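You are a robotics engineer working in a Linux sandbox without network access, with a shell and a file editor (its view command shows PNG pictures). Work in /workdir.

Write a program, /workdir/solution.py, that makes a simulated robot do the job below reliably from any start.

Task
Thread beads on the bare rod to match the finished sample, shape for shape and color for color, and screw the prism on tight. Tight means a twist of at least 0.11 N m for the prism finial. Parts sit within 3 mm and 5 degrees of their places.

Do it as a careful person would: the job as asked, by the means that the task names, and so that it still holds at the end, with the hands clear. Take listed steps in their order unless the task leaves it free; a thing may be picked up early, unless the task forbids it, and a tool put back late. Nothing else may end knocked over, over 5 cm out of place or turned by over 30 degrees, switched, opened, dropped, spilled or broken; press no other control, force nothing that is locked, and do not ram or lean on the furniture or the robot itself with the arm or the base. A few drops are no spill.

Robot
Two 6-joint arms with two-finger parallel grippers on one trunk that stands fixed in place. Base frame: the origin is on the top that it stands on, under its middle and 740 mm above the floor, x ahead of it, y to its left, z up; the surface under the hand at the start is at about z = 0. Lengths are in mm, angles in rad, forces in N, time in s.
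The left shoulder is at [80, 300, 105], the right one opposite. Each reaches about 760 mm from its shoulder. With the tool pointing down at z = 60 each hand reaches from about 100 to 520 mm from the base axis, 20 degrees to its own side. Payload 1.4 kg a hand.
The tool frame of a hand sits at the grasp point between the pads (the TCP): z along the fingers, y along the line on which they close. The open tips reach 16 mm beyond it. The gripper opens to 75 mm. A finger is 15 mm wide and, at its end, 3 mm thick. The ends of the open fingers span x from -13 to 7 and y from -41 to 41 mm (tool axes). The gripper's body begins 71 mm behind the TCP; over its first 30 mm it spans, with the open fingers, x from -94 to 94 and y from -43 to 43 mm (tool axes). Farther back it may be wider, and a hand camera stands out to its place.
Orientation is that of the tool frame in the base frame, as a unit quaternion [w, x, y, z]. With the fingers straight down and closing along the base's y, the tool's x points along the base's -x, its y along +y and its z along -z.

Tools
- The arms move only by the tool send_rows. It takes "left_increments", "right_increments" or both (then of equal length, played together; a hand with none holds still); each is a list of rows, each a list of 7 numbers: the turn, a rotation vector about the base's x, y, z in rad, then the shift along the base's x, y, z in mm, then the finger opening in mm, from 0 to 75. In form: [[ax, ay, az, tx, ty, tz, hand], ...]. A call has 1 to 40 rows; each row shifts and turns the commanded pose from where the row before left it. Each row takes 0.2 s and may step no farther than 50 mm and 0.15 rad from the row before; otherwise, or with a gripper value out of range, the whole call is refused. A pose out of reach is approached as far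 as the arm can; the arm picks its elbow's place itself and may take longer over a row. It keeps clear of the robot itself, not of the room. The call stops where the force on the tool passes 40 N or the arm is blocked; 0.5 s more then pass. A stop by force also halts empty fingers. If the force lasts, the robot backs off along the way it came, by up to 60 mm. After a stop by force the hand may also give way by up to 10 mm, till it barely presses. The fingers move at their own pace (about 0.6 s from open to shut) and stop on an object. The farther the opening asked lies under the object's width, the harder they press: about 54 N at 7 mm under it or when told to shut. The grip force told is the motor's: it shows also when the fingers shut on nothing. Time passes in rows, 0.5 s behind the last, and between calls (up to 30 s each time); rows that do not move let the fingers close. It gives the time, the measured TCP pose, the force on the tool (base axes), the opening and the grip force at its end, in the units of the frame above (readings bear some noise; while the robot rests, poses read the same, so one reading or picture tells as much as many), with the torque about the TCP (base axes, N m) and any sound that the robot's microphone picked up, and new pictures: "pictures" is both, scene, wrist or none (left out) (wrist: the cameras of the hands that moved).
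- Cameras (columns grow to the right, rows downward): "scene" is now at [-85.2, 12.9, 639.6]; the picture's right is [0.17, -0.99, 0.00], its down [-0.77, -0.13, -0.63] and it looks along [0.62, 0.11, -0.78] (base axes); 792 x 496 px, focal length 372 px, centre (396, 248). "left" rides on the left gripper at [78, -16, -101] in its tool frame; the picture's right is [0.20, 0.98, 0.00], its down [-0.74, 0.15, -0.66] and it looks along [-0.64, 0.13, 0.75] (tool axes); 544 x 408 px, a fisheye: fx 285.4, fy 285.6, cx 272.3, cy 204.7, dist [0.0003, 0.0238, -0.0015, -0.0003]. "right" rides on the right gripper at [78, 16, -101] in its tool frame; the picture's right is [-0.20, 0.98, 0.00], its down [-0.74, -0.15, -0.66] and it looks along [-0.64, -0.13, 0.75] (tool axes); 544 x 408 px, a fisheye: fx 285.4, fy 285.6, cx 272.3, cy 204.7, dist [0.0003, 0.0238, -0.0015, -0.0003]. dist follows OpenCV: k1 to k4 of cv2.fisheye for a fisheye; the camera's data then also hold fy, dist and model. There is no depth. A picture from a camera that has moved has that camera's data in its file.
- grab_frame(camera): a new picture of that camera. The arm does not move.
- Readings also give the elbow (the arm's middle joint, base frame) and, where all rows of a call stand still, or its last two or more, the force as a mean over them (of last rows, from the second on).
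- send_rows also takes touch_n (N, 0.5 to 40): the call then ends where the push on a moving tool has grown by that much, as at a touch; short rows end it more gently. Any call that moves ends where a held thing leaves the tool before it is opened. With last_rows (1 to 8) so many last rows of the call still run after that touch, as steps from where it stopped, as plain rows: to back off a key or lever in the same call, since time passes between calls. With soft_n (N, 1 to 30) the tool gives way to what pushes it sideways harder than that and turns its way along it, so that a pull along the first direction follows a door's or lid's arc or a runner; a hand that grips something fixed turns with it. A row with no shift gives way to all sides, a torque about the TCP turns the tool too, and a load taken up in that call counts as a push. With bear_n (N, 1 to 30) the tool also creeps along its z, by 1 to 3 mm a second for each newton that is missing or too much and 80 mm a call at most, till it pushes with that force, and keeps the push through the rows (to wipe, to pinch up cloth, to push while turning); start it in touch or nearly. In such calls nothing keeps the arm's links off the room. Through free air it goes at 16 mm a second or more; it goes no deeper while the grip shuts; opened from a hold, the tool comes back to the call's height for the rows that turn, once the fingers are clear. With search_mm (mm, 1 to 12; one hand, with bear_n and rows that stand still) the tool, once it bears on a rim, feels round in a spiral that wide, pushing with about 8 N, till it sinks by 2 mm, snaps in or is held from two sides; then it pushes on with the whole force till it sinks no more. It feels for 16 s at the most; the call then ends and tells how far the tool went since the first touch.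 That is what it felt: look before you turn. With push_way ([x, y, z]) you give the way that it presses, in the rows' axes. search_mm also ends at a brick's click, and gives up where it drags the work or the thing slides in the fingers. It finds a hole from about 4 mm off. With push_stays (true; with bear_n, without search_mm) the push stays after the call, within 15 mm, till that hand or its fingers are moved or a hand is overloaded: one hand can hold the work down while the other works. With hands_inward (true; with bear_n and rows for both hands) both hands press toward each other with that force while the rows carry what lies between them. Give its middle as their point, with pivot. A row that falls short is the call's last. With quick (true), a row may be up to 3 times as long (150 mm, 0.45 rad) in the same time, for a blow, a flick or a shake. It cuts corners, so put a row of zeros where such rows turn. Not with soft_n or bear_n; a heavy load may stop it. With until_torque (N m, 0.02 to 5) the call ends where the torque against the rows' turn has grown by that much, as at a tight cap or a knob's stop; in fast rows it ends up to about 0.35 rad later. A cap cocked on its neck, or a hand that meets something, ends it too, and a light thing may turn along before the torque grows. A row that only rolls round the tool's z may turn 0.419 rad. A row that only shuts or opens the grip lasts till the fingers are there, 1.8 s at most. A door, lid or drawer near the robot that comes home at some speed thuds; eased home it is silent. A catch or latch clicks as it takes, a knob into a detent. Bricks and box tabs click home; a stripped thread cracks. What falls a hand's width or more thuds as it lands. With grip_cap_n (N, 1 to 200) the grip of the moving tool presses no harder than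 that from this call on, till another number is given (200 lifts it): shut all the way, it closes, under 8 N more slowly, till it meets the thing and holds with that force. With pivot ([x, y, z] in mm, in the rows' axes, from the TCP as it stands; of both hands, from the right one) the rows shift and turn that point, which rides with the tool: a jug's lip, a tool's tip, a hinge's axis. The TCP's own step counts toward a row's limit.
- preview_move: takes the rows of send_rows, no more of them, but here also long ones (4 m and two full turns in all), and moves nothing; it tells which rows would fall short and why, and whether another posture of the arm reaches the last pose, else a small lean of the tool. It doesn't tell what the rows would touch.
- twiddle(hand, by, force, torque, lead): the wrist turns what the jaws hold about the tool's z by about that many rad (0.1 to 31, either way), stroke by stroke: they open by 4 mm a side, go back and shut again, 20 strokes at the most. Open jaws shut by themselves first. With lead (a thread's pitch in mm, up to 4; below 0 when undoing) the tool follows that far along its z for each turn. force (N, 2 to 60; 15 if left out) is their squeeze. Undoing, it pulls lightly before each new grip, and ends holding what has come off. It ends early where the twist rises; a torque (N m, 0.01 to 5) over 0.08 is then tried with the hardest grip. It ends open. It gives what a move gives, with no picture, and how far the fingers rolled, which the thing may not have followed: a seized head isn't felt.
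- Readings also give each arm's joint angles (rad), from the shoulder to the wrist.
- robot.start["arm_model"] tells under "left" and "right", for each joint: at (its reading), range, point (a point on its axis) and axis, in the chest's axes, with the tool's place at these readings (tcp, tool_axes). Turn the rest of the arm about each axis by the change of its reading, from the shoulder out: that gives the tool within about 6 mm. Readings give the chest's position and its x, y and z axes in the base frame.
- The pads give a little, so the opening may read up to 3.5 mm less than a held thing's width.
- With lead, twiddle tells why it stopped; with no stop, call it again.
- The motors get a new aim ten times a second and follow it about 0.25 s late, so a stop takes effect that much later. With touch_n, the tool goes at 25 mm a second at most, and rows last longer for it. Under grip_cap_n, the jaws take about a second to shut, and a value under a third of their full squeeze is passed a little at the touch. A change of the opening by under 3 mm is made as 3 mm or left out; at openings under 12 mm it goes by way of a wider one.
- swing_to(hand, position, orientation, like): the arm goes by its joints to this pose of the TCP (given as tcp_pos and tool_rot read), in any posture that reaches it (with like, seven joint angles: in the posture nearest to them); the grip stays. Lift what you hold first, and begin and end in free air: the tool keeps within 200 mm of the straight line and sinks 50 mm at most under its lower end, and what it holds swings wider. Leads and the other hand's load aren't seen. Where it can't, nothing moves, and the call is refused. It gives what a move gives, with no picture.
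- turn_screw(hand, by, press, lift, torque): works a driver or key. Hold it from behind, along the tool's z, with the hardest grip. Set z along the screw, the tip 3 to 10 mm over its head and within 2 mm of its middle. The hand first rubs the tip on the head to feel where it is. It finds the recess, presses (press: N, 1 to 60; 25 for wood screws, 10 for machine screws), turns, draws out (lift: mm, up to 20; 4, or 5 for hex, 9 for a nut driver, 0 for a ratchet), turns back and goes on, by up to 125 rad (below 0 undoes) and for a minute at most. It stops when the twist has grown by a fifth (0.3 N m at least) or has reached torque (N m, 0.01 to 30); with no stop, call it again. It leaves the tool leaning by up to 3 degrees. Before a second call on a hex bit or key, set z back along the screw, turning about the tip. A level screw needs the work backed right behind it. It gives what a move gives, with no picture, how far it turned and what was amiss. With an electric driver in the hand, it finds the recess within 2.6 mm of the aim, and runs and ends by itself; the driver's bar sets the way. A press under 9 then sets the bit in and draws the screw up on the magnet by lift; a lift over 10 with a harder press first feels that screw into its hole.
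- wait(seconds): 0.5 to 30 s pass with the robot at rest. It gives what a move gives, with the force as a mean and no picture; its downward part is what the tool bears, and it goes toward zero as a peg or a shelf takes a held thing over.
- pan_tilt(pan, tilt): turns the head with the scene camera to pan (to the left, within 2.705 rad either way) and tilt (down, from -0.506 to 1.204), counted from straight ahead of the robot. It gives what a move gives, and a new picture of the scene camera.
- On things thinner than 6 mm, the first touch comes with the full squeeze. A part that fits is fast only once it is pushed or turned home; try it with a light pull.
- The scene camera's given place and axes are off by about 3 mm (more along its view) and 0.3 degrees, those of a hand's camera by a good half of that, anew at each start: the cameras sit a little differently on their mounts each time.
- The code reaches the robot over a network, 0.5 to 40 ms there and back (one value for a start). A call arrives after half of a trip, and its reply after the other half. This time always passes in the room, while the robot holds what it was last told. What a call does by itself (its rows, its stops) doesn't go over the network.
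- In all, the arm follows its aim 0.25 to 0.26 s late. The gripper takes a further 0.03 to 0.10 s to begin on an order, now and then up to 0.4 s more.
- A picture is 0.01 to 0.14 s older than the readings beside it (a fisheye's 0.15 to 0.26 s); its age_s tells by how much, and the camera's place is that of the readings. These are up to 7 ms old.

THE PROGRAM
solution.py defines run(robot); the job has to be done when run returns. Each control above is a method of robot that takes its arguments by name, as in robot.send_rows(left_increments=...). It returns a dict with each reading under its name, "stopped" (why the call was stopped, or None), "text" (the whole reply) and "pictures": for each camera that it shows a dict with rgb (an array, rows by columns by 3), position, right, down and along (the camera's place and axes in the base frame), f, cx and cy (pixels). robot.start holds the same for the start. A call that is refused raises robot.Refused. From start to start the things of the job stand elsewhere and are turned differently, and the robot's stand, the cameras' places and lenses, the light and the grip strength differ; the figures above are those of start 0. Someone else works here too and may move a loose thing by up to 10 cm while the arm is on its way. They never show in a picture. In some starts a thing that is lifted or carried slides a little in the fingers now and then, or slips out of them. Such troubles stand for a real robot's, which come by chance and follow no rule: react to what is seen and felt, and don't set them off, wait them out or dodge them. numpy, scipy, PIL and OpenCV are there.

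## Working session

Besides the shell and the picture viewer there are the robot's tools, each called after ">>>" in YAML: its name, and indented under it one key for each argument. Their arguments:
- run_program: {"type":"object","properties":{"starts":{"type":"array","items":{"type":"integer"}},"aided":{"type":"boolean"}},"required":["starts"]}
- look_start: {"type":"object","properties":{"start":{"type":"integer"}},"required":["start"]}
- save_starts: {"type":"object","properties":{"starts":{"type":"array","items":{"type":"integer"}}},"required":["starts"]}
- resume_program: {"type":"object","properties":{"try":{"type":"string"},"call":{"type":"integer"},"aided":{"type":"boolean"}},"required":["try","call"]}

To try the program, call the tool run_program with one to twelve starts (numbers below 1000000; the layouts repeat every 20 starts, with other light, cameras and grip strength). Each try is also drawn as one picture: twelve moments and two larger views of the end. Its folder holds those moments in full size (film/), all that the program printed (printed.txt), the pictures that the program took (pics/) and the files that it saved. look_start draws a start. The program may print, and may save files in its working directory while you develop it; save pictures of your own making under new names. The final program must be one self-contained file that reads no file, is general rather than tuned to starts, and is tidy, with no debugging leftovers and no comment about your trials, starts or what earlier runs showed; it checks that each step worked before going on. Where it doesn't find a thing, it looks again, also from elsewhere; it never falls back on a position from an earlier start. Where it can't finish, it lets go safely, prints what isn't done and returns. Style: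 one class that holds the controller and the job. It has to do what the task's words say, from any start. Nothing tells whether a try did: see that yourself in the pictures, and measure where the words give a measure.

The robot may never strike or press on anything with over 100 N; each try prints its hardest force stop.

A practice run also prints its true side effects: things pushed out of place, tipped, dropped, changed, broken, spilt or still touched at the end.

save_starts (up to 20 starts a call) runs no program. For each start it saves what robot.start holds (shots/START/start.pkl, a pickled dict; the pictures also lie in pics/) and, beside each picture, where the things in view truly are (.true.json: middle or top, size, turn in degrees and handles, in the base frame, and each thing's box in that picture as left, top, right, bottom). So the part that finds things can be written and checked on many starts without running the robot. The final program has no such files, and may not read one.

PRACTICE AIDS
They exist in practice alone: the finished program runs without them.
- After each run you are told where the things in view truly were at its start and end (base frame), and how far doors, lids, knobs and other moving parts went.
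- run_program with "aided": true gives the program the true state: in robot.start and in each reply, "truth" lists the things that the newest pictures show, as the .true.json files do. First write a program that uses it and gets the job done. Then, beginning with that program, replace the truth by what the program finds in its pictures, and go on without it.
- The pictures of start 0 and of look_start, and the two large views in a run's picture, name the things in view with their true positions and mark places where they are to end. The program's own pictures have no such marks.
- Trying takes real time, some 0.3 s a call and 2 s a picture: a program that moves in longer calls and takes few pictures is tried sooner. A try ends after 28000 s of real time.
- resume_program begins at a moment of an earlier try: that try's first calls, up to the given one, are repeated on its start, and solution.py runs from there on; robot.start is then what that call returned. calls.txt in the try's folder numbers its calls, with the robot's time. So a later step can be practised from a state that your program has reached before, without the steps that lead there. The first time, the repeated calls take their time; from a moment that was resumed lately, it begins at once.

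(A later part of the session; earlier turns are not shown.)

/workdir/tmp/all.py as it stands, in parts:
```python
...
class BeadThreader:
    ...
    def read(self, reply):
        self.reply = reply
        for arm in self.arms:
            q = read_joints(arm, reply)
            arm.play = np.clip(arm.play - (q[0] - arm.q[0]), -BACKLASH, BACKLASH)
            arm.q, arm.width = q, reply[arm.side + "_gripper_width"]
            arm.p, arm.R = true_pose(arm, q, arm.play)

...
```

```bash
cd /workdir && cat dev/mk.sh dev/ed.py dev/z_dev.py dev/hooks.py dev/hooks_base.py; ls runs | tail -20; grep -h leant runs/030*/out.txt | head -10
```

```text
#!/bin/sh
# mk.sh dev | final
cd /workdir; cat src/[a-y]_*.py > solution.py
[ "$1" = final ] || cat dev/z_dev.py >> solution.py
python3 -m py_compile solution.py
def ed(f,*pairs):
    f='/workdir/src/'+[x for x in __import__('os').listdir('/workdir/src') if x.startswith(f)][0] if '/' not in f else f
    s=open(f).read()
    for a,b in zip(pairs[::2],pairs[1::2]):
        assert s.count(a)==1,(s.count(a),a)
        s=s.replace(a,b)
    open(f,'w').write(s)


import pickle, time, os, traceback, copy
np.set_printoptions(precision=1, suppress=True, linewidth=170)
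_OUT = open('out.txt', 'a')
def P(*a): print(*a, file=_OUT, flush=True)
class _Robot:
    def __init__(s, r): s.r, s.start, s.Refused, s.n, s.log, s.T = r, r.start, r.Refused, 0, [], {}; s.keep(r.start)
    def keep(s, o):
        seen = {}
        for t in o.get('truth') or []: seen.setdefault(t['name'], []).append(t)
        s.T.update(seen)
    def __getattr__(s, name):
        def call(**k):
            o = getattr(s.r, name)(**k); s.n += 1; s.keep(o)
            s.pics = {**s.__dict__.get('pics', {}), **(o.get('pictures') or {})}
            s.log.append((name, k, {a: (b if a != 'pictures' else list(b)) for a, b in o.items()}))
            ex = [l for l in o['text'].split('\n') if not l.startswith(('right_', 'left_', 'chest', 'head', 't:', 'left joints', 'right joints', 'taken', 'picture', 'waited'))]
            if ex and name not in ('grab_frame', 'preview_move'): P(f'  [{s.n}] TEXT', ex)
            return o
        return call
def _state(j): return {k: v for k, v in j.__dict__.items() if k not in ('robot', 'reply', 'troubles')}
def _wrap(name, before=None, after=None):
    f = getattr(BeadThreader, name, None)
    if f is None: return
    def g(j, *a, **k):
        if before: before(j, *a, **k)
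        try: r = f(j, *a, **k)
        except RuntimeError as e:
            if not getattr(e, 'told', 0): e.told = 1; P(f'  [{j.robot.n}] !! {name}: {e}')
            raise
        if after: after(j, r, *a, **k)
        return r
    setattr(BeadThreader, name, g)
def _dump(j, tag, **extra):
    os.makedirs('st', exist_ok=True); pickle.dump(dict(state=_state(j), truth=j.robot.T, reply={k: v for k, v in j.reply.items() if k != 'pictures'}, **extra), open(f'st/{j.robot.n:04d}_{tag}.pkl', 'wb'))
def _looked(j, views, *c):
    _dump(j, 'look', views=[{k: v for k, v in vars(w).items() if k != 'image'} for w in views], png=[cv2.imencode('.png', j.robot.pics[w.camera.side]['rgb'])[1] for w in views])
_wrap('look', after=_looked)
def _surveyed(j, r, view):
    res = []
    for t in [j.rod, j.sample] + j.loose:
        for (k, dz), s in t.sights.items():
            if k == view.key: res.append(norm(unit(t.p + s.offset - view.p) @ view.R - s.way) * view.f[0])
    P(f'[{j.robot.n}] t={j.reply["t"]:.0f} survey {view.camera.side} eye {view.p.round()} n={len(res)} res {np.sort(res)[::-1][:3]} med {np.median(res) if res else 0:.2f} loose {len(j.loose)} former {len(j.former)}')
_wrap('survey', after=_surveyed)
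def _studied(j, r):
    P('pattern', [(b.colour, b.shape, round(float(np.diff(sorted(list(b.scores.values()) + [0])[-2:])[0]), 2)) for b in j.pattern])
    P('loose', [(t.colour, t.shape, t.p.round().tolist()[:2], t.faith) for t in j.loose]); _dump(j, 'mark')
_wrap('study', after=_studied)
exec(open('/workdir/dev/hooks.py').read())
def run(robot):
    r = _Robot(robot); t0 = time.time()
    try: main(r)
    except Exception: P(traceback.format_exc()); print(traceback.format_exc()[-600:])
    finally:
        pickle.dump(r.log, open('log.pkl', 'wb')); P('calls', r.n, 'real', round(time.time() - t0), 'cpu', round(time.process_time()))
exec(open('/workdir/dev/hooks_base.py').read())
def main(r): BeadThreader(r).run()
def _n(j): return f'[{j.robot.n}]'
_wrap('approach', after=lambda j, g: P(_n(j), 'APPROACH', name_of(g.load.thing), g.load.thing.p, 'tilt', round(np.arccos(min(1, abs(g.load.thing.R[2, 2]))) / DEG), g.arm.side, 'lean', round(g.load.lean / DEG), 'merit', round(g.merit, 1), 'relay' * (not g.load.tries)))
_wrap('settle', after=lambda j, r, arm, p, *a: P(_n(j), '  settle', arm.p - p))
_wrap('take', after=lambda j, r, g: P(_n(j), 'TAKEN width', g.arm.width, round(g.load.width, 1), g.arm.load.p))
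_wrap('put_down', after=lambda j, r, a: P(_n(j), 'PUT', j.loose[-1].p))
_wrap('measure_rod', after=lambda j, r, views, tip: P(_n(j), '  rod', r, r - tip, [v.shift for v in views], 'm', _M[-len(views):]))
_wrap('measure_load', after=lambda j, r, arm, *a: P(_n(j), '  load', arm.load.p, (arm.R @ arm.load.R[:, 2]) / DEG * LEVEL, 'end', r, 'm', _M[-1]))
_wrap('enter', after=lambda j, r, arm, h, tip, d: P(_n(j), 'ENTER', r, arm.p - pose_on_rod(arm.load, h, tip, 0)[0], 'h', round(h / DEG)))
_wrap('shows_on_rod', after=lambda j, r, v, piece: P(_n(j), '  SHOWS', r, _M[-1]))
_wrap('sight_prism', after=lambda j, r, arm, m: P(_n(j), '  nut', r, 'm', _M[-1]))
_wrap('turn_prism', before=lambda j, r: (P(_n(j), 'STROKES', r.arm.side, r.lean / DEG, r.headings / DEG)))
_wrap('hold_foot', after=lambda j, r, h: P(_n(j), 'HOLD', h.arm.side, h.opening, h.p - j.rod.p, h.R[:, 2] * 10, 'off', h.arm.p - h.p, j.reply[h.arm.side + '_force']))
_wrap('stroke', before=lambda j, *a: _dump(j, 'stroke', args=a))
_wrap('slip_on')
_wrap('twist', after=lambda j, r, arm, n=1: n > 1 and P(_n(j), '  twist', round(r, 3), round(bearing(arm.R[:, 2]) / DEG)))
for _f in ('thread', 'mount_next', 'travel', 'send', 'plan_grasp', 'overview', 'watch_from_side', 'screw', 'circle'): _wrap(_f)
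_wrap('mount_next', after=lambda j, r: (P(_n(j), 'MOUNTED', len(j.stack)), _dump(j, 'mark')))
_M, _fit = [], fit
def fit(*a, **k):
    r = _fit(*a, **k); _M.append(round(float(r.match), 2)); del _M[:-5]; return r
def resumed(r, run, n, tag='mark'):
    d = pickle.load(open(f'/workdir/runs/{run}/st/{n:04d}_{tag}.pkl', 'rb')); j = BeadThreader.__new__(BeadThreader)
    j.__dict__.update(d['state']); j.robot = r; j.troubles = RuntimeError, r.Refused; j.extra = d.get('args'); r.n = n
    L = pickle.load(open(f'/workdir/runs/{run}/log.pkl', 'rb'))[:n]; r.log = L
    for a in j.arms:
        if not hasattr(a, 'command'):
            s = pickle.load(open(f'/workdir/shots/{run.split("start")[1]}/start.pkl', 'rb')); p, R = tool_reading(s, a.side)
            for name, k, o in L:
                for row in k.get(a.side + '_increments', []): p, R = p + row[3:6], turn(row[:3]) @ R
                if a.side + '_increments' in k and (o['stopped'] or 'out of reach' in o['text']): p, R = tool_reading(o, a.side)
            a.command = p, R; a.lead = difference(a.command, a.aim); P(a.side, 'lead', a.lead * [57, 57, 57, 1, 1, 1])
    j.read(r.start)
    return j
025_start16
026_start16
027_start16
028_start25
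028_start30
028_start32
028_start33
028_start34
028_start36
028_start39
028_start51
029_start25
030_start30
030_start32
030_start36
030_start39
030_start42
030_start46
030_start48
030_start51
  [318] TEXT ['the left forearm leant on something, up to 5 N']
  [319] TEXT ['the left forearm leant on something, up to 10 N']
  [320] TEXT ['the left forearm leant on something, up to 8 N']
  [326] TEXT ['the left forearm leant on something, up to 5 N']
  [163] TEXT ['the left forearm leant on something, up to 6 N']
  [169] TEXT ['the left forearm leant on something, up to 5 N']
  [170] TEXT ['the left forearm leant on something, up to 7 N']
  [171] TEXT ['the left forearm leant on something, up to 9 N']
  [172] TEXT ['the left forearm leant on something, up to 6 N']
  [173] TEXT ['the left forearm leant on something, up to 12 N']
```

```bash
cd /workdir && cat dev/load.py; cat tmp/plan2.py; cat dev/lg.py; cat dev/moves.py
```

```text
import glob,pickle,json,sys,time,os
_s=''.join(open(_f).read() for _f in sorted(glob.glob('/workdir/src/[a-y]_*.py'))); open('/workdir/tmp/all.py','w').write(_s); exec(compile(_s,'/workdir/tmp/all.py','exec'))
np.set_printoptions(precision=2,suppress=True,linewidth=190)
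def readpic(path):
    j=json.load(open(path+'.json')); j['rgb']=cv2.imread(path+'.png')[...,::-1].copy(); return j
def truth_of(s):
    T=[]
    for c in('scene','left','right'):
        j=json.load(open(f'/workdir/shots/{s}/pics/000_{c}.true.json'))
        for t in (j if isinstance(j,list) else j['things']):
            if not any(t['name']==u['name'] and t['centre']==u['centre'] for u in T): T.append(t)
    return T
def to_bgr(view): return np.clip(view.image@np.linalg.inv(OPPONENT),0,255).astype(np.uint8)[...,::-1].copy()
def crop(view,p,half_mm=28,size=240,draw=(),text='',gain=1):
    c=project(view,p); h=half_mm*view.f[0]/norm(p-view.p); k=size/2/h
    im=cv2.warpAffine(to_bgr(view),np.float32([[k,0,size/2-k*c[0]],[0,k,size/2-k*c[1]]]),(size,size),flags=cv2.INTER_CUBIC)
    im=np.clip(im*float(gain),0,255).astype(np.uint8)
    for i,V in enumerate(draw):
        for u in outline(view,V,40)[1]: cv2.circle(im,tuple(np.round((u-c)*k+size/2).astype(int).tolist()),1,[(0,255,255),(0,0,255),(0,255,0),(255,255,0)][i%4],-1)
    for i,l in enumerate(text.split('\n')): cv2.putText(im,l,(2,12+13*i),0,.4,(255,255,255),1)
    return im
def sheet(ims,cols,path='/workdir/tmp/m.png'):
    ims=list(ims); ims+=[0*ims[0]]*(-len(ims)%cols); cv2.imwrite(path,np.vstack([np.hstack(ims[i:i+cols]) for i in range(0,len(ims),cols)]))
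exec(open('/workdir/dev/cal.py').read())
def cal_arm(s,h):
    a=make_arm(pickle.load(open(f'/workdir/shots/{s}/start.pkl','rb')),h); e=np.array(CAL[s,h]); e[:6]*=a.signs
    e[6:9]-=np.cross([e[9],e[10],0],[0,0,64]); a.errors=e; return a
def old_views(run,s):
    L=pickle.load(open(f'/workdir/runs/{run}/log.pkl','rb')); A={h:cal_arm(s,h) for h in('left','right')}
    files={h:sorted(glob.glob(f'/workdir/runs/{run}/pics/*_{h}.png')) for h in A}; idx={h:0 for h in A}; out={}
    for n,k,o in L:
        if 'left_tcp_pos' in o:
            for a in A.values():
                q=read_joints(a,o); a.play=np.clip(a.play-(q[0]-a.q[0]),-BACKLASH,BACKLASH); a.q=q
        for h in (o.get('pictures') or {}):
            if h in A:
                f=files[h][idx[h]][:-4]; idx[h]+=1
                v=make_view(readpic(f)); v.p,v.R=eye_pose(A[h],A[h].q,A[h].play); v.tools={g:true_pose(A[g],A[g].q,A[g].play) for g in A}; out[os.path.basename(f)]=v
    return out
def plane(v,o,ex,ey,r,k=10,step=5,gain=1):
    x,y=np.meshgrid(np.arange(r[0],r[1],1/k),np.arange(r[2],r[3],1/k))
    im=cv2.remap(to_bgr(v),np.float32(project(v,o+x[...,None]*ex+y[...,None]*ey)),None,cv2.INTER_CUBIC); im=np.clip(im*float(gain),0,255).astype(np.uint8)
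    for a in range(r[0],r[1],step):
        for b in range(r[2],r[3],step): cv2.circle(im,(int((a-r[0])*k),int((b-r[2])*k)),2 if a%(2*step)==0==b%(2*step) else 1,(0,0,255) if a==0 or b==0 else (0,255,0),-1)
    return im
def restore(path):
    d=pickle.load(open(path,'rb')); j=BeadThreader.__new__(BeadThreader); j.__dict__.update(d['state']); j.reply=d['reply']; j.T=d['truth']; views=[]
    for w,png in zip(d.get('views',[]),d.get('png',[])):
        v=make_view(dict(rgb=cv2.imdecode(png,1),position=[0,0,0],right=[1,0,0],down=[0,1,0],along=[0,0,1],f=1,cx=0,cy=0)); vars(v).update(w); views.append(v)
    return j,views
def looks(run): return sorted(glob.glob(f'/workdir/runs/{run}/st/*_look.pkl'))
def at(run,n): return restore([f for f in looks(run) if int(os.path.basename(f)[:4])<=n][-1])
COL={'onyx':'black','moonstone':'white','amethyst':'violet','lapis':'blue','amber':'amber','jade':'green','rose':'pink'}
def draw_room(j,v,im=None):
    im=to_bgr(v) if im is None else im
    for b in j.clutter:
        c=np.array([[1,1,0],[1,-1,0],[-1,-1,0],[-1,1,0]])*[b[3]+b[5],b[4]+b[5],0]@yawed(b[2]).T+[b[0],b[1],0]
        cv2.polylines(im,[project(v,c).round().astype(np.int32)],True,(0,0,255))
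    for t in j.loose:
        for V in ([NUT,GLASS] if t.kind=='prism' else [SHAPES[t.shape].vertices]):
            for u in outline(v,V@t.R.T+t.p,16)[1]: cv2.circle(im,tuple(u.round().astype(int).tolist()),1,(0,255,255),-1)
    return im
class Refused(Exception): pass
exec(open('dev/fake.py').read())
for s in (map(int,sys.argv[1:]) if sys.argv[1:] else range(20)):
    f=Fake(s); j=BeadThreader(f); t0=time.time(); v,=j.look(j.head); j.occupied[:]=0; w=find_wall(v); j.walls=[block((w+165,0),2000,0,0,(200,2000))]; j.find_stands(v); j.survey(v); out=[]
    for a in j.arms:
        for lean,kind in((42,'bead'),(70,'prism'),(95,'prism')):
            th=make_thing(kind,'blue',np.zeros(3)); th.shape='round'; R=attitude(0,lean*DEG); load=make_load(th,-R@PAD,R)
            h,m=j.rod_heading(a,load); o=j.other(a); o.q=o.parked
            if m==-np.inf: out.append(a.side[0]+'-'); continue
            a.q=solve(a,*pose_on_rod(load,h,j.rod_tip(),HOVER)); a.load=load; a.width=30; tip=j.rod_tip()
            q,eyes=j.vantages(o,tip,(170,400),(2,18),25,j.rod); a.load=None
            if len(q):
                along=unit((eyes-tip)*LEVEL)@unit((eye_pose(a,a.q)[0]-tip)*LEVEL); i=np.argmin(norm(eyes-tip)+300*(along-.15)**2)
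                out.append(f'{a.side[0]}{len(q)}:{norm(eyes[i]-tip):.0f}/{np.arccos(along[i])/DEG:.0f}')
            else: out.append(a.side[0]+'NONE')
    j.stack=[SimpleNamespace(kind='bead',shape='cube')]*10+[make_thing('prism','brass',j.rod.p*LEVEL+286*UP)]; j.loose=[t for t in j.loose if (t.colour,t.shape) in(('green','round'),('amber','barrel'))]
    for a in j.arms:
        p=j.plan_strokes(a); h=p and j.plan_hold(p)
        out.append(f'| {a.side[0]} '+(f'{np.ptp(p.headings)/DEG:.0f}' if p else '-')+(f' r{norm((h.p+h.R@TIP_CORNERS[0]-j.rod.p)):.0f} l{np.arccos(-h.R[2,2])/DEG:.0f} g{clearance(h.arm,solve(h.arm,h.p,h.R),j.room(h.arm,parked=True,foot_top=11),h.opening,True):.0f} o{h.opening}' if h else ' NOHOLD'))
    print(s,w,j.rod.p[:2].round(),' '.join(out))
import pickle,sys,numpy as np
np.set_printoptions(precision=1,suppress=True,linewidth=200)
run,a,b=sys.argv[1],int(sys.argv[2]),int(sys.argv[3])
L=pickle.load(open(f'/workdir/runs/{run}/log.pkl','rb'))
for i in range(a-1,b):
    n,k,o=L[i]; k={} if n=='preview_move' else k; h='left' if 'left_increments' in k else 'right' if 'right_increments' in k else None
    if h: r=np.array(k[h+'_increments']); print(i+1,o['t'],h[0],len(r),r[:,3:6].sum(0),r[-1,6],'->',o[h+'_tcp_pos'],'F',o[h+'_force'],'T',o[h+'_wrist_torque'],'w',o[h+'_gripper_width'],o[h+'_grasp_force'],(o['stopped'] or '')[:40])
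    else: print(i+1,n,k)
import pickle,sys,numpy as np
for run in sys.argv[1:]:
    L=pickle.load(open(f'/workdir/runs/{run}/log.pkl','rb')); T={}; out=[]
    for i,(n,k,o) in enumerate(L):
        for t in o.get('truth') or []:
            if t['name'] in('round jade bead','barrel amber bead','finished sample','supply carton','bangle bar','square post','marble foot'):
                c=np.array(t['centre'])
                if t['name'] in T and np.linalg.norm(c-T[t['name']][1])>(8 if 'foot' in t['name'] else 3): out.append(f"{t['name'][:10]} {T[t['name']][0]}-{i+1} {T[t['name']][1][:2]}>{c[:2]}"); T[t['name']]=(i+1,c)
                T[t['name']]=(i+1,T.get(t['name'],(0,c))[1])
    print(run,'; '.join(out[:6]))
```

```bash
cd /workdir && grep -n -B6 -A6 leant runs/030_start42/out.txt | cut -c1-220 | head -60; python3 dev/lg.py 030_start42 312 328; echo; grep -n -B4 -A3 leant runs/030_start48/out.txt | cut -c1-220 | head -60;  python3 dev/lg.py 030_start48 160 175
```

```text
116-[311] t=499 survey left eye [212. 269. 182.] n=3 res [0.2 0.2 0.2] med 0.16 loose 9 former 6
117-[311] APPROACH the cube amber bead [261.5 328.6  11. ] tilt 0 left lean 0 merit 9.5 relay
118-[312]   settle [-0.7  1.2  1.5]
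119-[314]   settle [-0.3  0.7  0.8]
120-[315]   settle [0.6 0.5 0.6]
121-[317] TAKEN width 21.5 21.6 [0.3 0.  7.1]
122:  [318] TEXT ['the left forearm leant on something, up to 5 N']
123:  [319] TEXT ['the left forearm leant on something, up to 10 N']
124:  [320] TEXT ['the left forearm leant on something, up to 8 N']
125-[322]   settle [-0.7  0.  -2.1]
126-[325] PUT [379.  213.3  11. ]
127:  [326] TEXT ['the left forearm leant on something, up to 5 N']
128-[328] t=527 survey scene eye [-88.  -0. 631.] n=11 res [1.1 0.4 0.4] med 0.22 loose 9 former 7
129-[331] t=534 survey left eye [334.  81. 101.] n=3 res [0.8 0.3 0.3] med 0.34 loose 9 former 7
130-[334] t=540 survey left eye [231. 229.  99.] n=4 res [0.4 0.4 0.3] med 0.32 loose 9 former 7
131-[334] APPROACH the cube amber bead [383.7 209.9  11. ] tilt 0 left lean 42 merit 14.6 
132-[336]   settle [ 0.4 -0.  -0.2]
133-[337]   settle [ 1.  -0.3  0.7]
312 502.2 l 7 [  0.1   0.1 -28.3] 36.637472000621486 -> [261.3, 323.6, 53.4] F [-0.8, 0.6, 1.1] T [0.01, 0.02, 0.0] w 37.0 0.1 
313 504.1 l 7 [ -0.1   0.1 -26.1] 36.637472000621486 -> [262.2, 324.1, 27.8] F [0.4, 0.0, -0.1] T [0.05, 0.0, -0.02] w 37.0 0.1 
314 504.8 l 1 [-0.3 -1.  -1.7] 36.637472000621486 -> [261.7, 323.1, 26.5] F [0.1, -0.3, 0.3] T [0.01, -0.02, 0.0] w 37.0 0.0 
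315 506.1 l 4 [-0.  0. -6.] 36.637472000621486 -> [262.3, 322.9, 20.3] F [-0.2, -0.9, 0.1] T [0.0, 0.1, 0.0] w 37.0 0.0 
316 508.0 l 1 [0. 0. 0.] 0.0 -> [262.1, 322.7, 19.9] F [1.6, 0.1, 0.9] T [0.02, -0.01, -0.03] w 21.5 33.3 
317 509.9 l 7 [ 0.1 -0.2 60.2] 0.0 -> [260.8, 321.6, 76.4] F [0.0, 0.5, -0.6] T [0.0, 0.0, 0.02] w 21.5 33.3 
318 513.1 l 10 [ 115.7 -118.7    1.2] 0.0 -> [375.0, 208.2, 83.4] F [-0.8, 0.7, -0.9] T [0.04, -0.01, 0.02] w 21.5 34.0 
319 514.9 l 6 [ -0.   -0.4 -50.1] 0.0 -> [377.9, 203.9, 42.0] F [-1.1, 0.5, 1.5] T [0.0, 0.0, 0.01] w 21.5 33.6 
320 515.6 l 1 [ -1.   -1.1 -10.2] 0.0 -> [377.0, 202.7, 26.4] F [0.6, -0.3, 0.0] T [0.03, -0.01, 0.02] w 21.5 33.7 
321 516.3 l 1 [-0.3 -0.1  2.3] 0.0 -> [374.6, 201.9, 22.4] F [-0.3, -0.2, -0.1] T [-0.01, 0.0, 0.01] w 21.5 33.2 
322 517.0 l 1 [1.6 0.5 5.5] 0.0 -> [375.8, 202.4, 26.9] F [-1.3, -0.4, -1.0] T [0.0, -0.04, -0.01] w 21.5 33.6 
323 519.3 l 9 [ -0.   -0.1 -12. ] 0.0 -> [381.0, 200.2, 19.9] F [-0.9, -0.4, 1.0] T [0.02, -0.04, 0.05] w 21.5 33.4 
324 520.2 l 1 [0. 0. 0.] 36.637472000621486 -> [382.4, 200.1, 18.7] F [1.5, -0.3, 0.3] T [0.02, 0.02, -0.01] w 36.5 0.0 
325 522.2 l 7 [ 0.   0.5 62.1] 36.637472000621486 -> [373.0, 202.9, 72.7] F [-2.0, -0.1, -0.7] T [0.01, 0.02, 0.01] w 36.5 0.0 
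326 525.9 l 16 [-49.7 194.7 363.1] 36.637472000621486 -> [328.7, 395.6, 438.6] F [-0.1, -0.2, -0.2] T [0.02, -0.02, 0.02] w 36.5 0.3 
327 wait {'seconds': 0.5}
328 grab_frame {'camera': 'scene'}

58-  [150] !! send: the round violet bead left the fingers
59-[153] t=271 survey scene eye [-88.   1. 633.] n=14 res [0.6 0.3 0.3] med 0.24 loose 12 former 3
60-[156] t=280 survey right eye [ 75. 100.  96.] n=7 res [0.9 0.8 0.4] med 0.24 loose 12 former 3
61-[159] t=286 survey right eye [288.  52. 107.] n=5 res [1.4 1.1 0.8] med 0.76 loose 12 former 3
62:  [163] TEXT ['the left forearm leant on something, up to 6 N']
63-[165] t=299 survey left eye [174. 154. 206.] n=8 res [0.7 0.7 0.7] med 0.61 loose 12 former 3
64-[168] APPROACH the round violet bead [194.5 155.2  15.4] tilt 75 left lean -15 merit 12.3 
65:  [169] TEXT ['the left forearm leant on something, up to 5 N']
66:  [170] TEXT ['the left forearm leant on something, up to 7 N']
67:  [171] TEXT ['the left forearm leant on something, up to 9 N']
68:  [172] TEXT ['the left forearm leant on something, up to 6 N']
69-[172]   settle [-0.2 -0.4 -1. ]
70:  [173] TEXT ['the left forearm leant on something, up to 12 N']
71:  [174] TEXT ['the left forearm leant on something, up to 7 N']
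72-  [174] !! take: the fingers did not get hold of the round violet bead
73:  [175] TEXT ['the left forearm leant on something, up to 4 N']
74-[178] t=315 survey scene eye [-88.   1. 633.] n=14 res [0.4 0.3 0.3] med 0.24 loose 12 former 4
75-[184] t=322 survey left eye [134. 172. 197.] n=8 res [1.8 0.9 0.8] med 0.63 loose 12 former 4
76-[187] APPROACH the round violet bead [194.1 155.4  15.4] tilt 75 left lean -7 merit 8.4 
160 preview_move {}
161 preview_move {}
162 293.8 r 30 [  96.7 -539.5  353.1] 75.0 -> [326.1, -396.0, 441.1] F [-0.2, 0.7, -0.5] T [-0.02, 0.0, -0.01] w 75.0 0.1 
163 298.1 l 19 [-121.6 -249.1 -358.9] 45.950244999714855 -> [212.0, 147.5, 84.2] F [0.0, 0.4, 0.7] T [0.01, -0.01, -0.02] w 45.8 0.1 
164 wait {'seconds': 0.5}
165 grab_frame {'camera': 'left'}
166 preview_move {}
167 preview_move {}
168 preview_move {}
169 301.4 l 4 [-11.7   2.4  -1.5] 45.950244999714855 -> [196.9, 150.1, 78.9] F [0.8, 0.2, 0.1] T [-0.04, -0.01, 0.01] w 45.8 0.1 
170 303.3 l 7 [ -3.8   1.6 -27.7] 45.950244999714855 -> [201.0, 145.8, 54.0] F [0.8, 0.1, 0.6] T [-0.02, -0.03, -0.02] w 45.8 0.1 
171 304.0 l 1 [-3.3  4.5  0.4] 45.950244999714855 -> [198.4, 149.2, 53.1] F [0.2, -0.1, 0.5] T [-0.02, -0.03, 0.02] w 45.8 0.0 
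172 304.7 l 1 [-1.2  1.7  1.1] 45.950244999714855 -> [196.7, 150.9, 53.5] F [1.2, 0.4, 0.5] T [-0.01, -0.05, 0.0] w 45.8 0.1 
173 306.4 l 6 [ -3.5   1.5 -25.7] 45.950244999714855 -> [182.2, 159.2, 32.8] F [-0.1, 0.8, 1.0] T [0.0, -0.02, 0.01] w 45.8 0.1 
174 308.1 l 6 [ 7.3 -3.2 53.5] 45.950244999714855 -> [180.2, 163.0, 80.2] F [-0.9, 0.9, -0.4] T [0.01, 0.01, -0.01] w 45.8 0.1 
175 312.5 l 19 [143.2 237.2 360.1] 45.950244999714855 -> [332.9, 393.8, 436.5] F [0.2, -0.5, -1.4] T [-0.01, -0.01, 0.04] w 45.8 0.0 
```

```bash
cd /workdir && for r in runs/030*; do echo $r; grep -h '  rod \[' $r/out.txt | sed 's/.*rod \[\([^]]*\)\].*/\1/' | awk '{printf "%s ", $3}'; echo; done; for r in runs/030*; do echo $r; grep -h 'ENTER\|MOUNTED' $r/out.txt | sed 's/.*ENTER None \[\([^]]*\)\].*/\1/; s/.*MOUNTED.*/0 0 |/' | awk '{printf "%s ", $3}'; echo; done
```

```text
runs/030_start30
262.2 264.9 262.2 264.8 261.9 265.2 265.4 265.2 262.5 264.9 262.1 265.3 265.2 262.1 264.6 262.6 264.8 262. 264.8 264.6 264.7 264.3 264.6 264.5 262. 264.4 264.6 262. 264.8 262.9 264.7 262.7 263.2 263.1 
runs/030_start32
262.4 263.7 262. 263.6 261.9 263.4 263.6 263.4 262.2 263.3 261.7 263.1 262.2 263. 262.2 262.7 262.8 263.1 263.8 263.7 263.9 262.9 262.2 262.1 
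runs/030_start36
263.2 263.5 262.3 263.1 262.2 263.1 263.2 263.3 263.4 263.5 263.6 261.8 263.2 261.5 263.3 262.9 263.7 261.5 263.4 263.3 263.6 263.8 263.9 263.4 262.8 263.4 263. 
runs/030_start39
262.3 264. 262.8 264. 262.8 264. 263.3 263.9 264.2 263.9 263.7 263.8 264.5 263.9 263.7 263.7 262.6 263.8 263.8 263.5 264. 263. 263. 263. 
runs/030_start42
263.8 264.8 262.6 263.9 262.6 264.3 262.4 263.5 262.3 264. 262.6 264.2 262.3 264.3 263. 264.1 263.2 264.5 
runs/030_start46
262.5 262.2 262.5 263.7 262.4 262. 263.4 263.6 262. 263.2 263.7 263. 263.6 263.4 262.6 263.4 262. 263.5 263.4 263.6 263.3 262.3 261.6 262.4 261.6 
runs/030_start48
263.4 264.3 262.9 256.4 256. 253.2 252.8 253.3 255.1 262.5 264. 262.2 263.7 262.9 263.9 261.7 264.3 261.9 263.7 262.6 264. 264.2 263.9 262.7 263.9 263.1 263.7 262.8 263. 262.7 
runs/030_start51
263.2 264.3 262.1 263.2 262.4 264.1 262.8 264.3 263. 263.7 261.3 262.5 262.7 261.8 263.8 263. 263.8 262.3 263.9 263.2 264. 
runs/030_start30
-8.1 | -15.3 | -2.2 -1.7 -2.2 | -8.8 | -3.3 -8.7 | -8.2 | -8. | -4. -3.9 -4.1 -3.7 -4.4 -3.5 -3.6 -7.5 | -8.2 | -7.8 | -3.9 | 
runs/030_start32
-8.3 | -8.1 | -7.6 | -7. | -8.1 | -8.6 | -9.6 | -2.6 -7.3 | -7.7 | -9.8 | -4.5 | 
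runs/030_start36
-8.5 | -8.9 | -7.7 | -3.1 -7.9 | -8. | -7.5 | -8.2 | -9.8 | -3.5 -8. | -7.8 | -1.6 -5.2 | 
runs/030_start39
-7.3 | -7.6 | -7.5 | -9.3 | -8.5 | -7.3 | -8.1 | -13.5 | -7.9 -8.3 | -7.7 | -4.4 | 
runs/030_start42
-8.9 | -9.5 | -7.7 | -7.3 | -8.9 | -8. | -5. | -7.5 | -8.3 | 
runs/030_start46
-7.5 | -9.8 | -7.1 | -7.5 | -8.7 | -8.1 | -11.8 | -8.4 | -10.3 | -9.8 | -2. -4.8 | 
runs/030_start48
-9.1 | 7.3 7.6 7.2 7.6 -2.7 -9.4 | -7.3 | -7.2 | -7.8 | -7.7 | -7.8 | -3.5 -3.7 -8.5 | -8.2 | -8.6 | -3.9 | 
runs/030_start51
-7.7 | -7.1 | -7. | -8.4 | -7.2 | -2.5 -10.6 | -7.7 | -8.1 | -7.7 | -8.2 | 
```

```bash
cd /workdir && awk '/MOUNTED 7/,/MOUNTED 8/' runs/030_start30/out.txt | cut -c1-200 | grep -v settle | head -90
```

```text
[665] MOUNTED 7
[669] t=759 survey scene eye [-90.  -1. 635.] n=8 res [0.8 0.2 0.2] med 0.15 loose 6 former 9
[672] t=767 survey left eye [376.  60.  93.] n=1 res [0.5] med 0.45 loose 6 former 9
[672] APPROACH the round pink bead [500.1 -29.6  14. ] tilt 0 left lean 45 merit 14.0 
[679] TAKEN width 29.4 31.0 [-0.3 -0.   6.3]
[683]   rod [330.2 371.9 262. ] [ 4.6  0.6 -1.5] [array([-0.3, -0.1,  0.1])] m [0.62]
[689]   rod [323.3 370.5 264.8] [-2.4 -0.8  1.3] [array([-0.7, -0.2,  0.1]), array([ 0. , -0.1,  1.4])] m [0.62, 0.84]
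[689]   load [ 2.5 -0.2  3.2] [1.2 0.4 0. ] end [320.8 370.9 272.1] m 0.75
[705] ENTER None [-0.5 -0.3 -4. ] h 10
[708]   load [ 2.5 -0.3  2.9] [-3.1 -0.3  0. ] end [323.6 370.1 261.1] m 0.59
[712]   rod [323.5 371.5 264.6] [ 0.3  1.  -0.2] [array([-0.5, -0.2, -0.2]), array([ 0.1, -0. ,  1.5])] m [0.64, 0.87]
[712]   load [ 2.4 -0.2  3.7] [0.2 0.4 0. ] end [326.2 370.8 273.7] m 0.77
[726] ENTER None [ 1.1 -0.7 -3.9] h 10
[729]   load [ 2.9 -0.4  3. ] [-2.8 -0.3  0. ] end [324.9 370.6 260.9] m 0.56
[734]   rod [323.2 369.3 264.7] [-0.4 -2.2  0.2] [array([-0.8, -0.2, -0.1]), array([ 0. , -0. ,  1.3])] m [0.61, 0.91]
[734]   load [ 2.6 -0.3  3.1] [0.1 0.3 0. ] end [325.2 372.  272.7] m 0.79
[748] ENTER None [-0.6 -0.3 -4.1] h 10
[751]   load [ 2.8 -0.3  3. ] [-2.6 -1.1  0. ] end [323.2 369.4 260.6] m 0.57
[755]   rod [323.5 371.3 264.3] [ 0.3  2.  -0.5] [array([-0.4, -0.1, -0.2]), array([ 0. , -0.2,  1. ])] m [0.64, 0.86]
[755]   load [ 2.2 -0.2  3.9] [ 0.2 -0.2  0. ] end [326.5 370.4 274.2] m 0.77
[774] ENTER None [ 0.3 -0.3 -3.7] h 10
[777]   load [ 2.6 -0.4  3.2] [-3.4 -1.1  0. ] end [324.3 371.1 260.5] m 0.61
[781]   rod [323.5 370.  264.6] [ 0.  -1.3  0.3] [array([-0.6, -0.2, -0.2]), array([ 0. , -0.1,  1.1])] m [0.63, 0.9]
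[781]   load [ 2.6 -0.3  3.3] [-0.2 -0.1  0. ] end [326.1 372.8 273.9] m 0.81
[800] ENTER None [ 2.3 -0.2 -4.4] h 10
[803]   load [ 3.1 -0.5  2.6] [-3.3 -0.9  0. ] end [326.1 369.8 260.2] m 0.55
[808]   rod [323.8 370.3 264.5] [ 0.2  0.3 -0.1] [array([-0.6, -0.2, -0.1]), array([ 0. , -0. ,  1.3])] m [0.65, 0.85]
[808]   load [ 2.4 -0.3  3.3] [-0.   0.1  0. ] end [327.2 369.8 273.7] m 0.75
[822] ENTER None [ 2.5  0.2 -3.5] h 10
[825]   load [ 2.5 -0.3  3.3] [-3.5 -0.9  0. ] end [327.2 370.8 260.9] m 0.6
  [827] !! slip_on: the round pink bead would not go on the rod
[832] t=929 survey scene eye [-90.  -1. 635.] n=7 res [0.8 0.3 0.1] med 0.14 loose 5 former 10
[835]   rod [331.1 372.4 262. ] [ 5.3  1.2 -1.5] [array([-0.4, -0.1,  0.2])] m [0.68]
[840]   rod [324.3 370.7 264.4] [-1.5 -0.5  0.9] [array([-0.8, -0.2, -0. ]), array([ 0. , -0. ,  0.8])] m [0.64, 0.86]
[840]   load [ 2.1 -0.2  3.8] [ 0.2 -0.3  0. ] end [324.4 372.9 275.7] m 0.8
[855] ENTER None [ 1.  -0.2 -3.6] h 10
[858]   load [ 2.6 -0.4  3.1] [-3.7 -1.   0. ] end [325.5 370.5 260.5] m 0.64
[862]   rod [324.  370.4 264.6] [-0.2 -0.3  0.2] [array([-0.8, -0.2, -0.1]), array([-0. , -0.1,  1.4])] m [0.62, 0.84]
[862]   load [ 2.3 -0.3  3.6] [-0.7 -0.2  0. ] end [327.4 371.2 273. ] m 0.82
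[869] ENTER None [-0.6 -0.7 -7.5] h 10
[872]   load [ 2.5 -0.3  3.3] [0.3 0.4 0. ] end [323.1 369.6 257.3] m 0.69
[878]   SHOWS True 0.94
[878] MOUNTED 8
```

```bash
cd /workdir && python3 dev/lg.py 030_start30 690 726 | cut -c1-150; python3 dev/lg.py 030_start30 863 869 | cut -c1-150;  cat dev/tr.py; python3 dev/tr.py 030_start30 665 880 "round rose" | head -40
```

```text
690 795.9 l 9 [ 1.7  0.1 -6.4] 0.0 -> [324.1, 370.2, 279.3] F [0.3, 0.5, 0.3] T [0.0, 0.02, 0.01] w 29.4 40.5 
691 796.6 l 1 [-0.7 -0.7  1.2] 0.0 -> [324.0, 370.4, 279.4] F [0.3, 0.2, -0.2] T [0.03, -0.02, 0.02] w 29.4 40.4 
692 797.4 l 1 [-0.7 -0.8  1.1] 0.0 -> [322.6, 369.2, 281.6] F [0.1, 0.1, 0.0] T [0.03, 0.02, 0.02] w 29.4 40.2 
693 798.1 l 1 [ 0.5  0.1 -0.6] 0.0 -> [322.9, 368.9, 280.8] F [-0.1, 0.3, 0.3] T [-0.01, -0.01, -0.06] w 29.4 41.0 
694 799.0 l 2 [ 0.2  0.4 -2.5] 0.0 -> [323.8, 369.0, 277.5] F [0.1, 0.3, -0.2] T [0.01, -0.02, 0.01] w 29.4 40.6 
695 800.0 l 2 [-0.5  0.3 -2. ] 0.0 -> [324.1, 369.7, 276.7] F [-1.5, 0.1, 1.0] T [0.02, 0.02, -0.03] w 29.4 40.5 
696 800.9 l 2 [-0.8 -0.3 -2. ] 0.0 -> [323.5, 368.9, 276.0] F [-0.4, -0.9, 1.8] T [-0.02, 0.01, -0.01] w 29.4 40.5 
697 801.8 l 2 [-0.3  0.4 -2. ] 0.0 -> [322.9, 369.0, 275.3] F [-0.2, 0.4, 1.1] T [0.03, 0.0, 0.01] w 29.4 40.4 
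698 802.8 l 2 [ 0.2  0.3 -2. ] 0.0 -> [322.7, 369.3, 275.2] F [-0.8, 0.0, 1.2] T [-0.04, 0.04, 0.0] w 29.4 40.8 
699 803.7 l 2 [ 0.3  0.1 -2. ] 0.0 -> [322.7, 369.5, 275.1] F [-3.7, 0.4, 2.3] T [0.0, 0.0, -0.03] w 29.4 40.1 
700 804.6 l 2 [ 0.3 -0.1 -2. ] 0.0 -> [322.5, 369.5, 275.0] F [-1.9, -0.1, 1.6] T [-0.01, 0.0, -0.02] w 29.4 40.6 
701 805.5 l 2 [ 0.5 -0.1 -2. ] 0.0 -> [322.5, 369.5, 274.8] F [-3.1, -1.1, 4.7] T [0.01, 0.06, 0.0] w 29.4 41.1 
702 806.5 l 2 [ 0.5 -0.1 -2. ] 0.0 -> [322.4, 369.3, 274.7] F [-3.5, -1.0, 3.3] T [-0.01, -0.02, -0.03] w 29.4 40.4 
703 807.4 l 2 [ 0.6  0.1 -2. ] 0.0 -> [322.5, 368.9, 274.5] F [-3.6, -0.8, 3.9] T [-0.03, 0.04, 0.0] w 29.4 40.7 
704 808.3 l 2 [ 0.5  0.4 -2. ] 0.0 -> [322.7, 369.2, 274.4] F [-3.2, -0.2, 5.1] T [-0.03, 0.05, 0.02] w 29.4 41.4 
705 809.3 l 2 [ 0.3  0.1 -2. ] 0.0 -> [323.0, 369.1, 274.1] F [-4.3, -0.9, 5.7] T [0.01, 0.05, -0.01] w 29.4 40.8 
706 wait {'seconds': 0.5}
707 grab_frame {'camera': 'left'}
708 grab_frame {'camera': 'right'}
709 813.3 l 12 [ 0.3  0.1 31.7] 0.0 -> [325.8, 369.1, 287.4] F [-0.8, -1.0, -0.8] T [0.01, -0.02, 0.02] w 29.4 40.4 
710 wait {'seconds': 0.5}
711 grab_frame {'camera': 'left'}
712 grab_frame {'camera': 'right'}
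713 816.6 l 8 [-0.4  0.8 -7.3] 0.0 -> [326.1, 369.7, 281.9] F [1.7, -0.2, -1.3] T [0.02, -0.01, 0.03] w 29.4 40.7 
714 817.3 l 1 [-2.5  0.5 -0.9] 0.0 -> [323.0, 370.9, 280.5] F [-0.5, -0.8, -0.3] T [0.02, 0.0, 0.02] w 29.4 40.7 
715 818.2 l 2 [-0.  -0.5 -2.5] 0.0 -> [323.0, 370.4, 278.2] F [0.7, 0.1, 0.5] T [0.03, 0.04, -0.01] w 29.4 40.3 
716 819.2 l 2 [-0.  -0.1 -2. ] 0.0 -> [323.1, 369.9, 276.4] F [0.3, -0.9, 0.8] T [-0.04, 0.02, -0.01] w 29.4 40.4 
717 820.1 l 2 [-0.1  0.3 -2. ] 0.0 -> [322.6, 370.4, 275.8] F [-0.7, -0.5, 1.1] T [0.03, 0.04, 0.01] w 29.4 40.7 
718 821.0 l 2 [ 0.3 -0.1 -2. ] 0.0 -> [322.7, 370.3, 275.6] F [-2.5, 0.3, 2.3] T [-0.01, 0.0, -0.03] w 29.4 40.4 
719 822.0 l 2 [ 0.2  0.  -2. ] 0.0 -> [322.7, 370.1, 275.5] F [-0.8, 0.0, 1.7] T [0.03, 0.04, 0.02] w 29.4 40.4 
720 822.9 l 2 [ 0.2  0.2 -2. ] 0.0 -> [322.6, 370.2, 275.3] F [-1.1, -0.6, 2.5] T [-0.04, 0.04, -0.01] w 29.4 40.4 
721 823.8 l 2 [ 0.3  0.1 -2. ] 0.0 -> [322.5, 369.9, 275.1] F [-2.0, -0.7, 2.3] T [-0.01, 0.04, -0.01] w 29.4 40.0 
722 824.7 l 2 [ 0.3  0.3 -2. ] 0.0 -> [322.4, 369.6, 274.9] F [-3.8, -0.3, 3.9] T [0.0, 0.02, -0.01] w 29.4 40.0 
723 825.7 l 2 [ 0.4  0.6 -2. ] 0.0 -> [322.3, 370.4, 274.9] F [-3.6, -1.1, 5.3] T [-0.01, 0.06, -0.01] w 29.4 40.2 
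724 826.6 l 2 [ 0.5 -0.1 -2. ] 0.0 -> [322.5, 370.3, 274.7] F [-5.2, -1.7, 5.7] T [-0.02, 0.06, -0.01] w 29.4 40.6 
725 827.5 l 2 [ 0.3  0.  -2. ] 0.0 -> [322.7, 369.8, 274.6] F [-4.9, -2.3, 5.5] T [-0.03, 0.08, 0.02] w 29.4 40.4 
726 828.5 l 2 [ 0.2  0.4 -2. ] 0.0 -> [324.2, 370.2, 274.1] F [-4.3, -2.5, 5.4] T [-0.05, 0.07, 0.02] w 29.4 40.3 
863 964.2 l 6 [-0.7 -0.5 -7.1] 0.0 -> [326.2, 370.1, 280.7] F [0.6, 0.6, -0.2] T [-0.05, 0.02, -0.04] w 29.4 39.9 
864 965.0 l 1 [-2.2 -0.6 -0.2] 0.0 -> [324.1, 369.1, 279.6] F [0.2, -1.2, 0.4] T [0.0, 0.02, 0.02] w 29.1 39.9 
865 965.7 l 1 [-0.5  0.2  0.7] 0.0 -> [323.7, 369.4, 280.0] F [0.4, -0.6, 1.0] T [0.0, -0.01, 0.0] w 29.1 40.5 
866 966.6 l 2 [-0.2 -0.  -2.5] 0.0 -> [322.7, 369.1, 278.3] F [1.0, -0.2, 0.1] T [0.0, -0.02, 0.01] w 29.1 39.6 
867 967.6 l 2 [ 0.6  0.2 -2. ] 0.0 -> [322.9, 369.3, 274.8] F [0.2, 1.0, 0.0] T [-0.03, -0.02, -0.02] w 29.1 39.8 
868 968.5 l 2 [ 0.4  0.1 -2. ] 0.0 -> [322.9, 369.2, 274.7] F [-0.2, -0.2, 0.8] T [0.02, -0.02, 0.03] w 29.1 39.5 
869 969.4 l 2 [ 0.4  0.1 -2. ] 0.0 -> [322.7, 369.4, 270.7] F [1.4, -0.7, 0.2] T [0.02, 0.01, -0.01] w 29.1 39.7 
import pickle,sys,numpy as np
np.set_printoptions(precision=1,suppress=True,linewidth=200)
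run,a,b=sys.argv[1],int(sys.argv[2]),int(sys.argv[3]); names=sys.argv[4:]
L=pickle.load(open(f'/workdir/runs/{run}/log.pkl','rb'))
for i in range(a-1,min(b,len(L))):
    n,k,o=L[i]; k={} if n=='preview_move' else k; h='left' if 'left_increments' in k else 'right' if 'right_increments' in k else None
    t=' '.join('%d,%d,%d y%d t%d;'%(*t['centre'],t['yaw'],t.get('tilt',0)) for m in names for t in o.get('truth') or [] if m in t['name'])
    if h: r=np.array(k[h+'_increments']); print(i+1,h[0],len(r),r[:,3:6].sum(0),'>',np.array(o[h+'_tcp_pos']),'w',o[h+'_gripper_width'],(o['stopped'] or '')[:40],t)
    elif n=='grab_frame': print(i+1,k['camera'],t)
665 right 497,-30,14 y78 t0;
666 l 9 [ 27.9  31.4 133.6] > [326.8 397.3 439.8] w 57.3  497,-30,14 y78 t0;
667 r 25 [   9.4 -691.7  226. ] > [ 325.8 -395.1  439.6] w 74.9  497,-30,14 y78 t0;
669 scene 497,-30,14 y78 t0;
670 l 20 [ 153.5 -409.2 -367.1] > [479.5  -9.2  73.4] w 46.1  497,-30,14 y78 t0;
672 left 497,-30,14 y78 t0;
673 l 6 [  8.   -7.4 -25.8] > [488.3 -17.1  48.7] w 46.1  497,-30,14 y78 t0;
674 l 1 [-0.7 -1.9 -1.5] > [487.3 -19.3  46. ] w 46.1  497,-30,14 y78 t0;
675 l 6 [  7.3  -6.9 -23.9] > [494.  -25.9  22.7] w 46.1  497,-30,14 y78 t0;
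676 l 4 [ 1.7 -1.6 -5.5] > [495.5 -27.5  18.1] w 46.1  497,-30,14 y78 t0;
677 l 1 [ 0.8 -0.4 -0.6] > [496.6 -28.2  17. ] w 46.1  497,-30,14 y78 t0;
678 l 1 [0. 0. 0.] > [497.4 -27.6  16.6] w 29.4  498,-30,14 y70 t0;
679 l 7 [-16.9  15.9  55.2] > [478.6 -12.2  63.4] w 29.4  479,-15,60 y70 t1;
680 l 24 [-184.2  378.3  236.3] > [297.3 363.1 306.3] w 29.4  299,363,307 y121 t0;
681 l 1 [-1.9  1.4 -0.9] > [294.5 365.5 305.1] w 29.4  296,366,305 y121 t0;
683 left 296,366,305 y121 t0;
684 l 10 [ 26.6   4.5 -17.9] > [317.  370.1 289.1] w 29.4  318,371,289 y121 t0;
685 l 1 [ 3.6 -0.7 -1.5] > [320.4 370.3 286.3] w 29.4  321,371,286 y121 t1;
686 r 22 [  -1.   629.9 -114.6] > [325.5 231.3 325.3] w 74.9  322,371,286 y121 t1;
688 left 322,371,286 y121 t1;
689 right 322,371,286 y121 t1;
690 l 9 [ 1.7  0.1 -6.4] > [324.1 370.2 279.3] w 29.4  325,371,279 y121 t0;
691 l 1 [-0.7 -0.7  1.2] > [324.  370.4 279.4] w 29.4  325,371,279 y121 t0;
692 l 1 [-0.7 -0.8  1.1] > [322.6 369.2 281.6] w 29.4  324,371,282 y122 t1;
693 l 1 [ 0.5  0.1 -0.6] > [322.9 368.9 280.8] w 29.4  324,370,281 y122 t1;
694 l 2 [ 0.2  0.4 -2.5] > [323.8 369.  277.5] w 29.4  325,370,278 y122 t1;
695 l 2 [-0.5  0.3 -2. ] > [324.1 369.7 276.7] w 29.4  325,371,277 y122 t1;
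696 l 2 [-0.8 -0.3 -2. ] > [323.5 368.9 276. ] w 29.4  325,370,276 y122 t1;
697 l 2 [-0.3  0.4 -2. ] > [322.9 369.  275.3] w 29.4  324,370,276 y122 t1;
698 l 2 [ 0.2  0.3 -2. ] > [322.7 369.3 275.2] w 29.4  324,370,276 y122 t2;
699 l 2 [ 0.3  0.1 -2. ] > [322.7 369.5 275.1] w 29.4  324,370,276 y122 t2;
700 l 2 [ 0.3 -0.1 -2. ] > [322.5 369.5 275. ] w 29.4  324,370,276 y122 t2;
701 l 2 [ 0.5 -0.1 -2. ] > [322.5 369.5 274.8] w 29.4  324,370,276 y122 t3;
702 l 2 [ 0.5 -0.1 -2. ] > [322.4 369.3 274.7] w 29.4  324,370,276 y122 t3;
703 l 2 [ 0.6  0.1 -2. ] > [322.5 368.9 274.5] w 29.4  323,370,276 y122 t4;
704 l 2 [ 0.5  0.4 -2. ] > [322.7 369.2 274.4] w 29.4  324,370,276 y122 t4;
705 l 2 [ 0.3  0.1 -2. ] > [323.  369.1 274.1] w 29.4  324,370,276 y122 t4;
707 left 324,370,276 y122 t4;
708 right 324,370,276 y122 t4;
709 l 12 [ 0.3  0.1 31.7] > [325.8 369.1 287.4] w 29.4  327,370,288 y121 t1;
```

```bash
cd /workdir && cat > tmp/stall.py <<'E'
import pickle,re,glob,numpy as np
np.set_printoptions(precision=1,suppress=True,linewidth=200)
for run in sorted(glob.glob('runs/030*')):
    L=pickle.load(open(run+'/log.pkl','rb')); lines=open(run+'/out.txt').read().split('\n'); idle=[]
    for i,l in enumerate(lines):
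        m=re.match(r'\[(\d+)\] ENTER None \[(.*)\] h (.*)',l)
        if m:
            n=int(m[1]); d=np.array(m[2].split(),float); h=np.radians(float(m[3])); n0=int(re.match(r'\[(\d+)\]',lines[i-1].strip())[1])
            side='left' if 'left_increments' in L[n-1][1] else 'right'
            R=np.array([[np.cos(h),np.sin(h),0],[-np.sin(h),np.cos(h),0],[0,0,1]])
            F=np.array([R@L[k][2][side+'_force'] for k in range(n0-1,n)]); idle.append(F[0])
            if n-n0>8: print(run[-2:],n,side[0],n-n0,R@d,'F',F[-4:-1].mean(0),'cmd',R@sum(np.array(L[k][1][side+'_increments'])[:,3:6].sum(0) for k in range(n0,n)))
    print('   idle',np.mean(idle,0),np.std(idle,0))
E
python3 tmp/stall.py
```

```text
30 171 l 9 [ -0.5   0.2 -15.3] F [-2.3 -0.2  3.2] cmd [  1.1  -0.3 -18.4]
30 308 l 11 [ 1.7 -0.6 -2.2] F [-4.1 -0.6  5.8] cmd [  4.2   0.5 -22.4]
30 329 l 10 [-0.5 -0.2 -1.7] F [-2.4  0.7  4.4] cmd [  4.    0.8 -20.4]
30 353 l 11 [ 0.4 -0.9 -2.2] F [-4.2 -0.9  5.6] cmd [  5.1   1.8 -22.4]
30 449 l 11 [-1.1 -0.4 -3.3] F [-2.9 -0.2  6.1] cmd [  3.4   0.6 -22.4]
30 705 l 12 [-0.5 -0.2 -4. ] F [-3.5 -0.1  4.1] cmd [  2.    1.  -24.4]
30 726 l 12 [ 1.  -0.9 -3.9] F [-4.8 -0.9  5.5] cmd [  2.8   0.9 -24.4]
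30 748 l 12 [-0.6 -0.2 -4.1] F [-3.1  0.1  3.4] cmd [  2.4   0.4 -24.4]
30 774 l 12 [ 0.2 -0.3 -3.7] F [-3.2 -0.9  4. ] cmd [  1.9   1.1 -24.4]
30 800 l 12 [ 2.2 -0.6 -4.4] F [-3.9 -0.8  4.7] cmd [  4.    0.1 -24.4]
30 822 l 12 [ 2.5 -0.2 -3.5] F [-4.1 -0.1  4.3] cmd [  3.7  -0.4 -24.4]
30 855 l 12 [ 1.  -0.4 -3.6] F [-3.6 -0.1  4.5] cmd [  1.1   0.4 -24.4]
30 1006 r 9 [-0.7  0.2 -3.9] F [ 3.1 -1.3  0.5] cmd [  1.7  -2.6 -18.5]
   idle [ 0.2  0.1 -0.3] [0.6 0.6 0.7]
32 544 l 11 [ 0.1 -0.2 -2.6] F [-2.  -0.4  2.6] cmd [  1.1  -0.7 -22.3]
32 764 l 10 [ 0.4  0.1 -4.5] F [1.6 0.5 1.5] cmd [ -0.9   0.3 -20.5]
   idle [-0.1 -0.1 -0.7] [0.3 0.5 0.5]
36 275 l 11 [-0.4 -0.5 -3.1] F [-1.9  0.3  3.3] cmd [  3.7  -0.3 -22.3]
36 550 r 11 [-0.4  0.1 -3.5] F [-2.5  1.   3.3] cmd [  1.3  -0.4 -22.4]
36 705 r 16 [ 0.2  0.5 -1.6] F [-4.6  0.1  2. ] cmd [  1.7  -0.6 -32.5]
36 731 r 11 [-0.1 -0.1 -5.2] F [-2.1  0.5  2.3] cmd [  1.8  -0.2 -22.5]
   idle [ 0.3 -0.1 -0.3] [0.7 0.5 0.8]
39 459 l 11 [ -0.9  -0.2 -13.5] F [-1.7 -0.4  2.3] cmd [  3.    0.7 -22.4]
39 684 l 10 [-0.2 -0.2 -4.4] F [ 1.4 -0.   0.7] cmd [  2.1  -0.6 -20.5]
   idle [ 0.1 -0.2 -0.3] [0.7 0.5 0.5]
42 211 r 11 [-1.2  0.6 -9.5] F [-1.3  0.1  2.5] cmd [ -1.   -0.1 -22.3]
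42 471 r 9 [-0.8  0.1 -5. ] F [0.1 0.7 2.5] cmd [  1.7  -1.3 -18.3]
   idle [-0.3  0.1 -0.3] [0.8 0.3 0.5]
46 633 r 13 [ 1.1 -0.1 -2. ] F [-4.1 -0.7  2.5] cmd [  2.2   0.8 -26.4]
46 656 r 9 [-0.5  0.2 -4.8] F [-0.2  0.8  1.8] cmd [  1.6   0.4 -18.4]
   idle [-0.4  0.1 -0.4] [0.6 0.3 0.9]
48 297 l 16 [-0.  -0.1 -2.7] F [-4.  -0.8  6.4] cmd [  0.1   0.8 -32.7]
48 622 l 11 [-0.9  0.1 -3.5] F [-2.2 -0.   3.8] cmd [  3.2   0.1 -22.4]
48 643 l 11 [-0.7  0.2 -3.7] F [-1.2 -0.4  4.3] cmd [  2.1  -0.1 -22.4]
48 876 l 10 [ 0.8  0.6 -3.9] F [2.7 0.6 1.5] cmd [ -0.3  -0.7 -20.5]
   idle [-0.4  0.   0.2] [1.2 0.8 1.3]
51 357 r 11 [-0.6  0.4 -2.5] F [-1.8 -0.6  2.9] cmd [  1.3  -0.3 -22.6]
51 381 r 10 [ -1.1  -0.4 -10.6] F [-1.4  0.5  2.7] cmd [  1.8  -0.1 -20.6]
51 482 l 9 [-1.1 -0.4 -8.1] F [-0.8 -0.   2.4] cmd [  1.2   0.9 -18.4]
   idle [0.6 0.3 0.2] [1.4 0.8 1.1]
```

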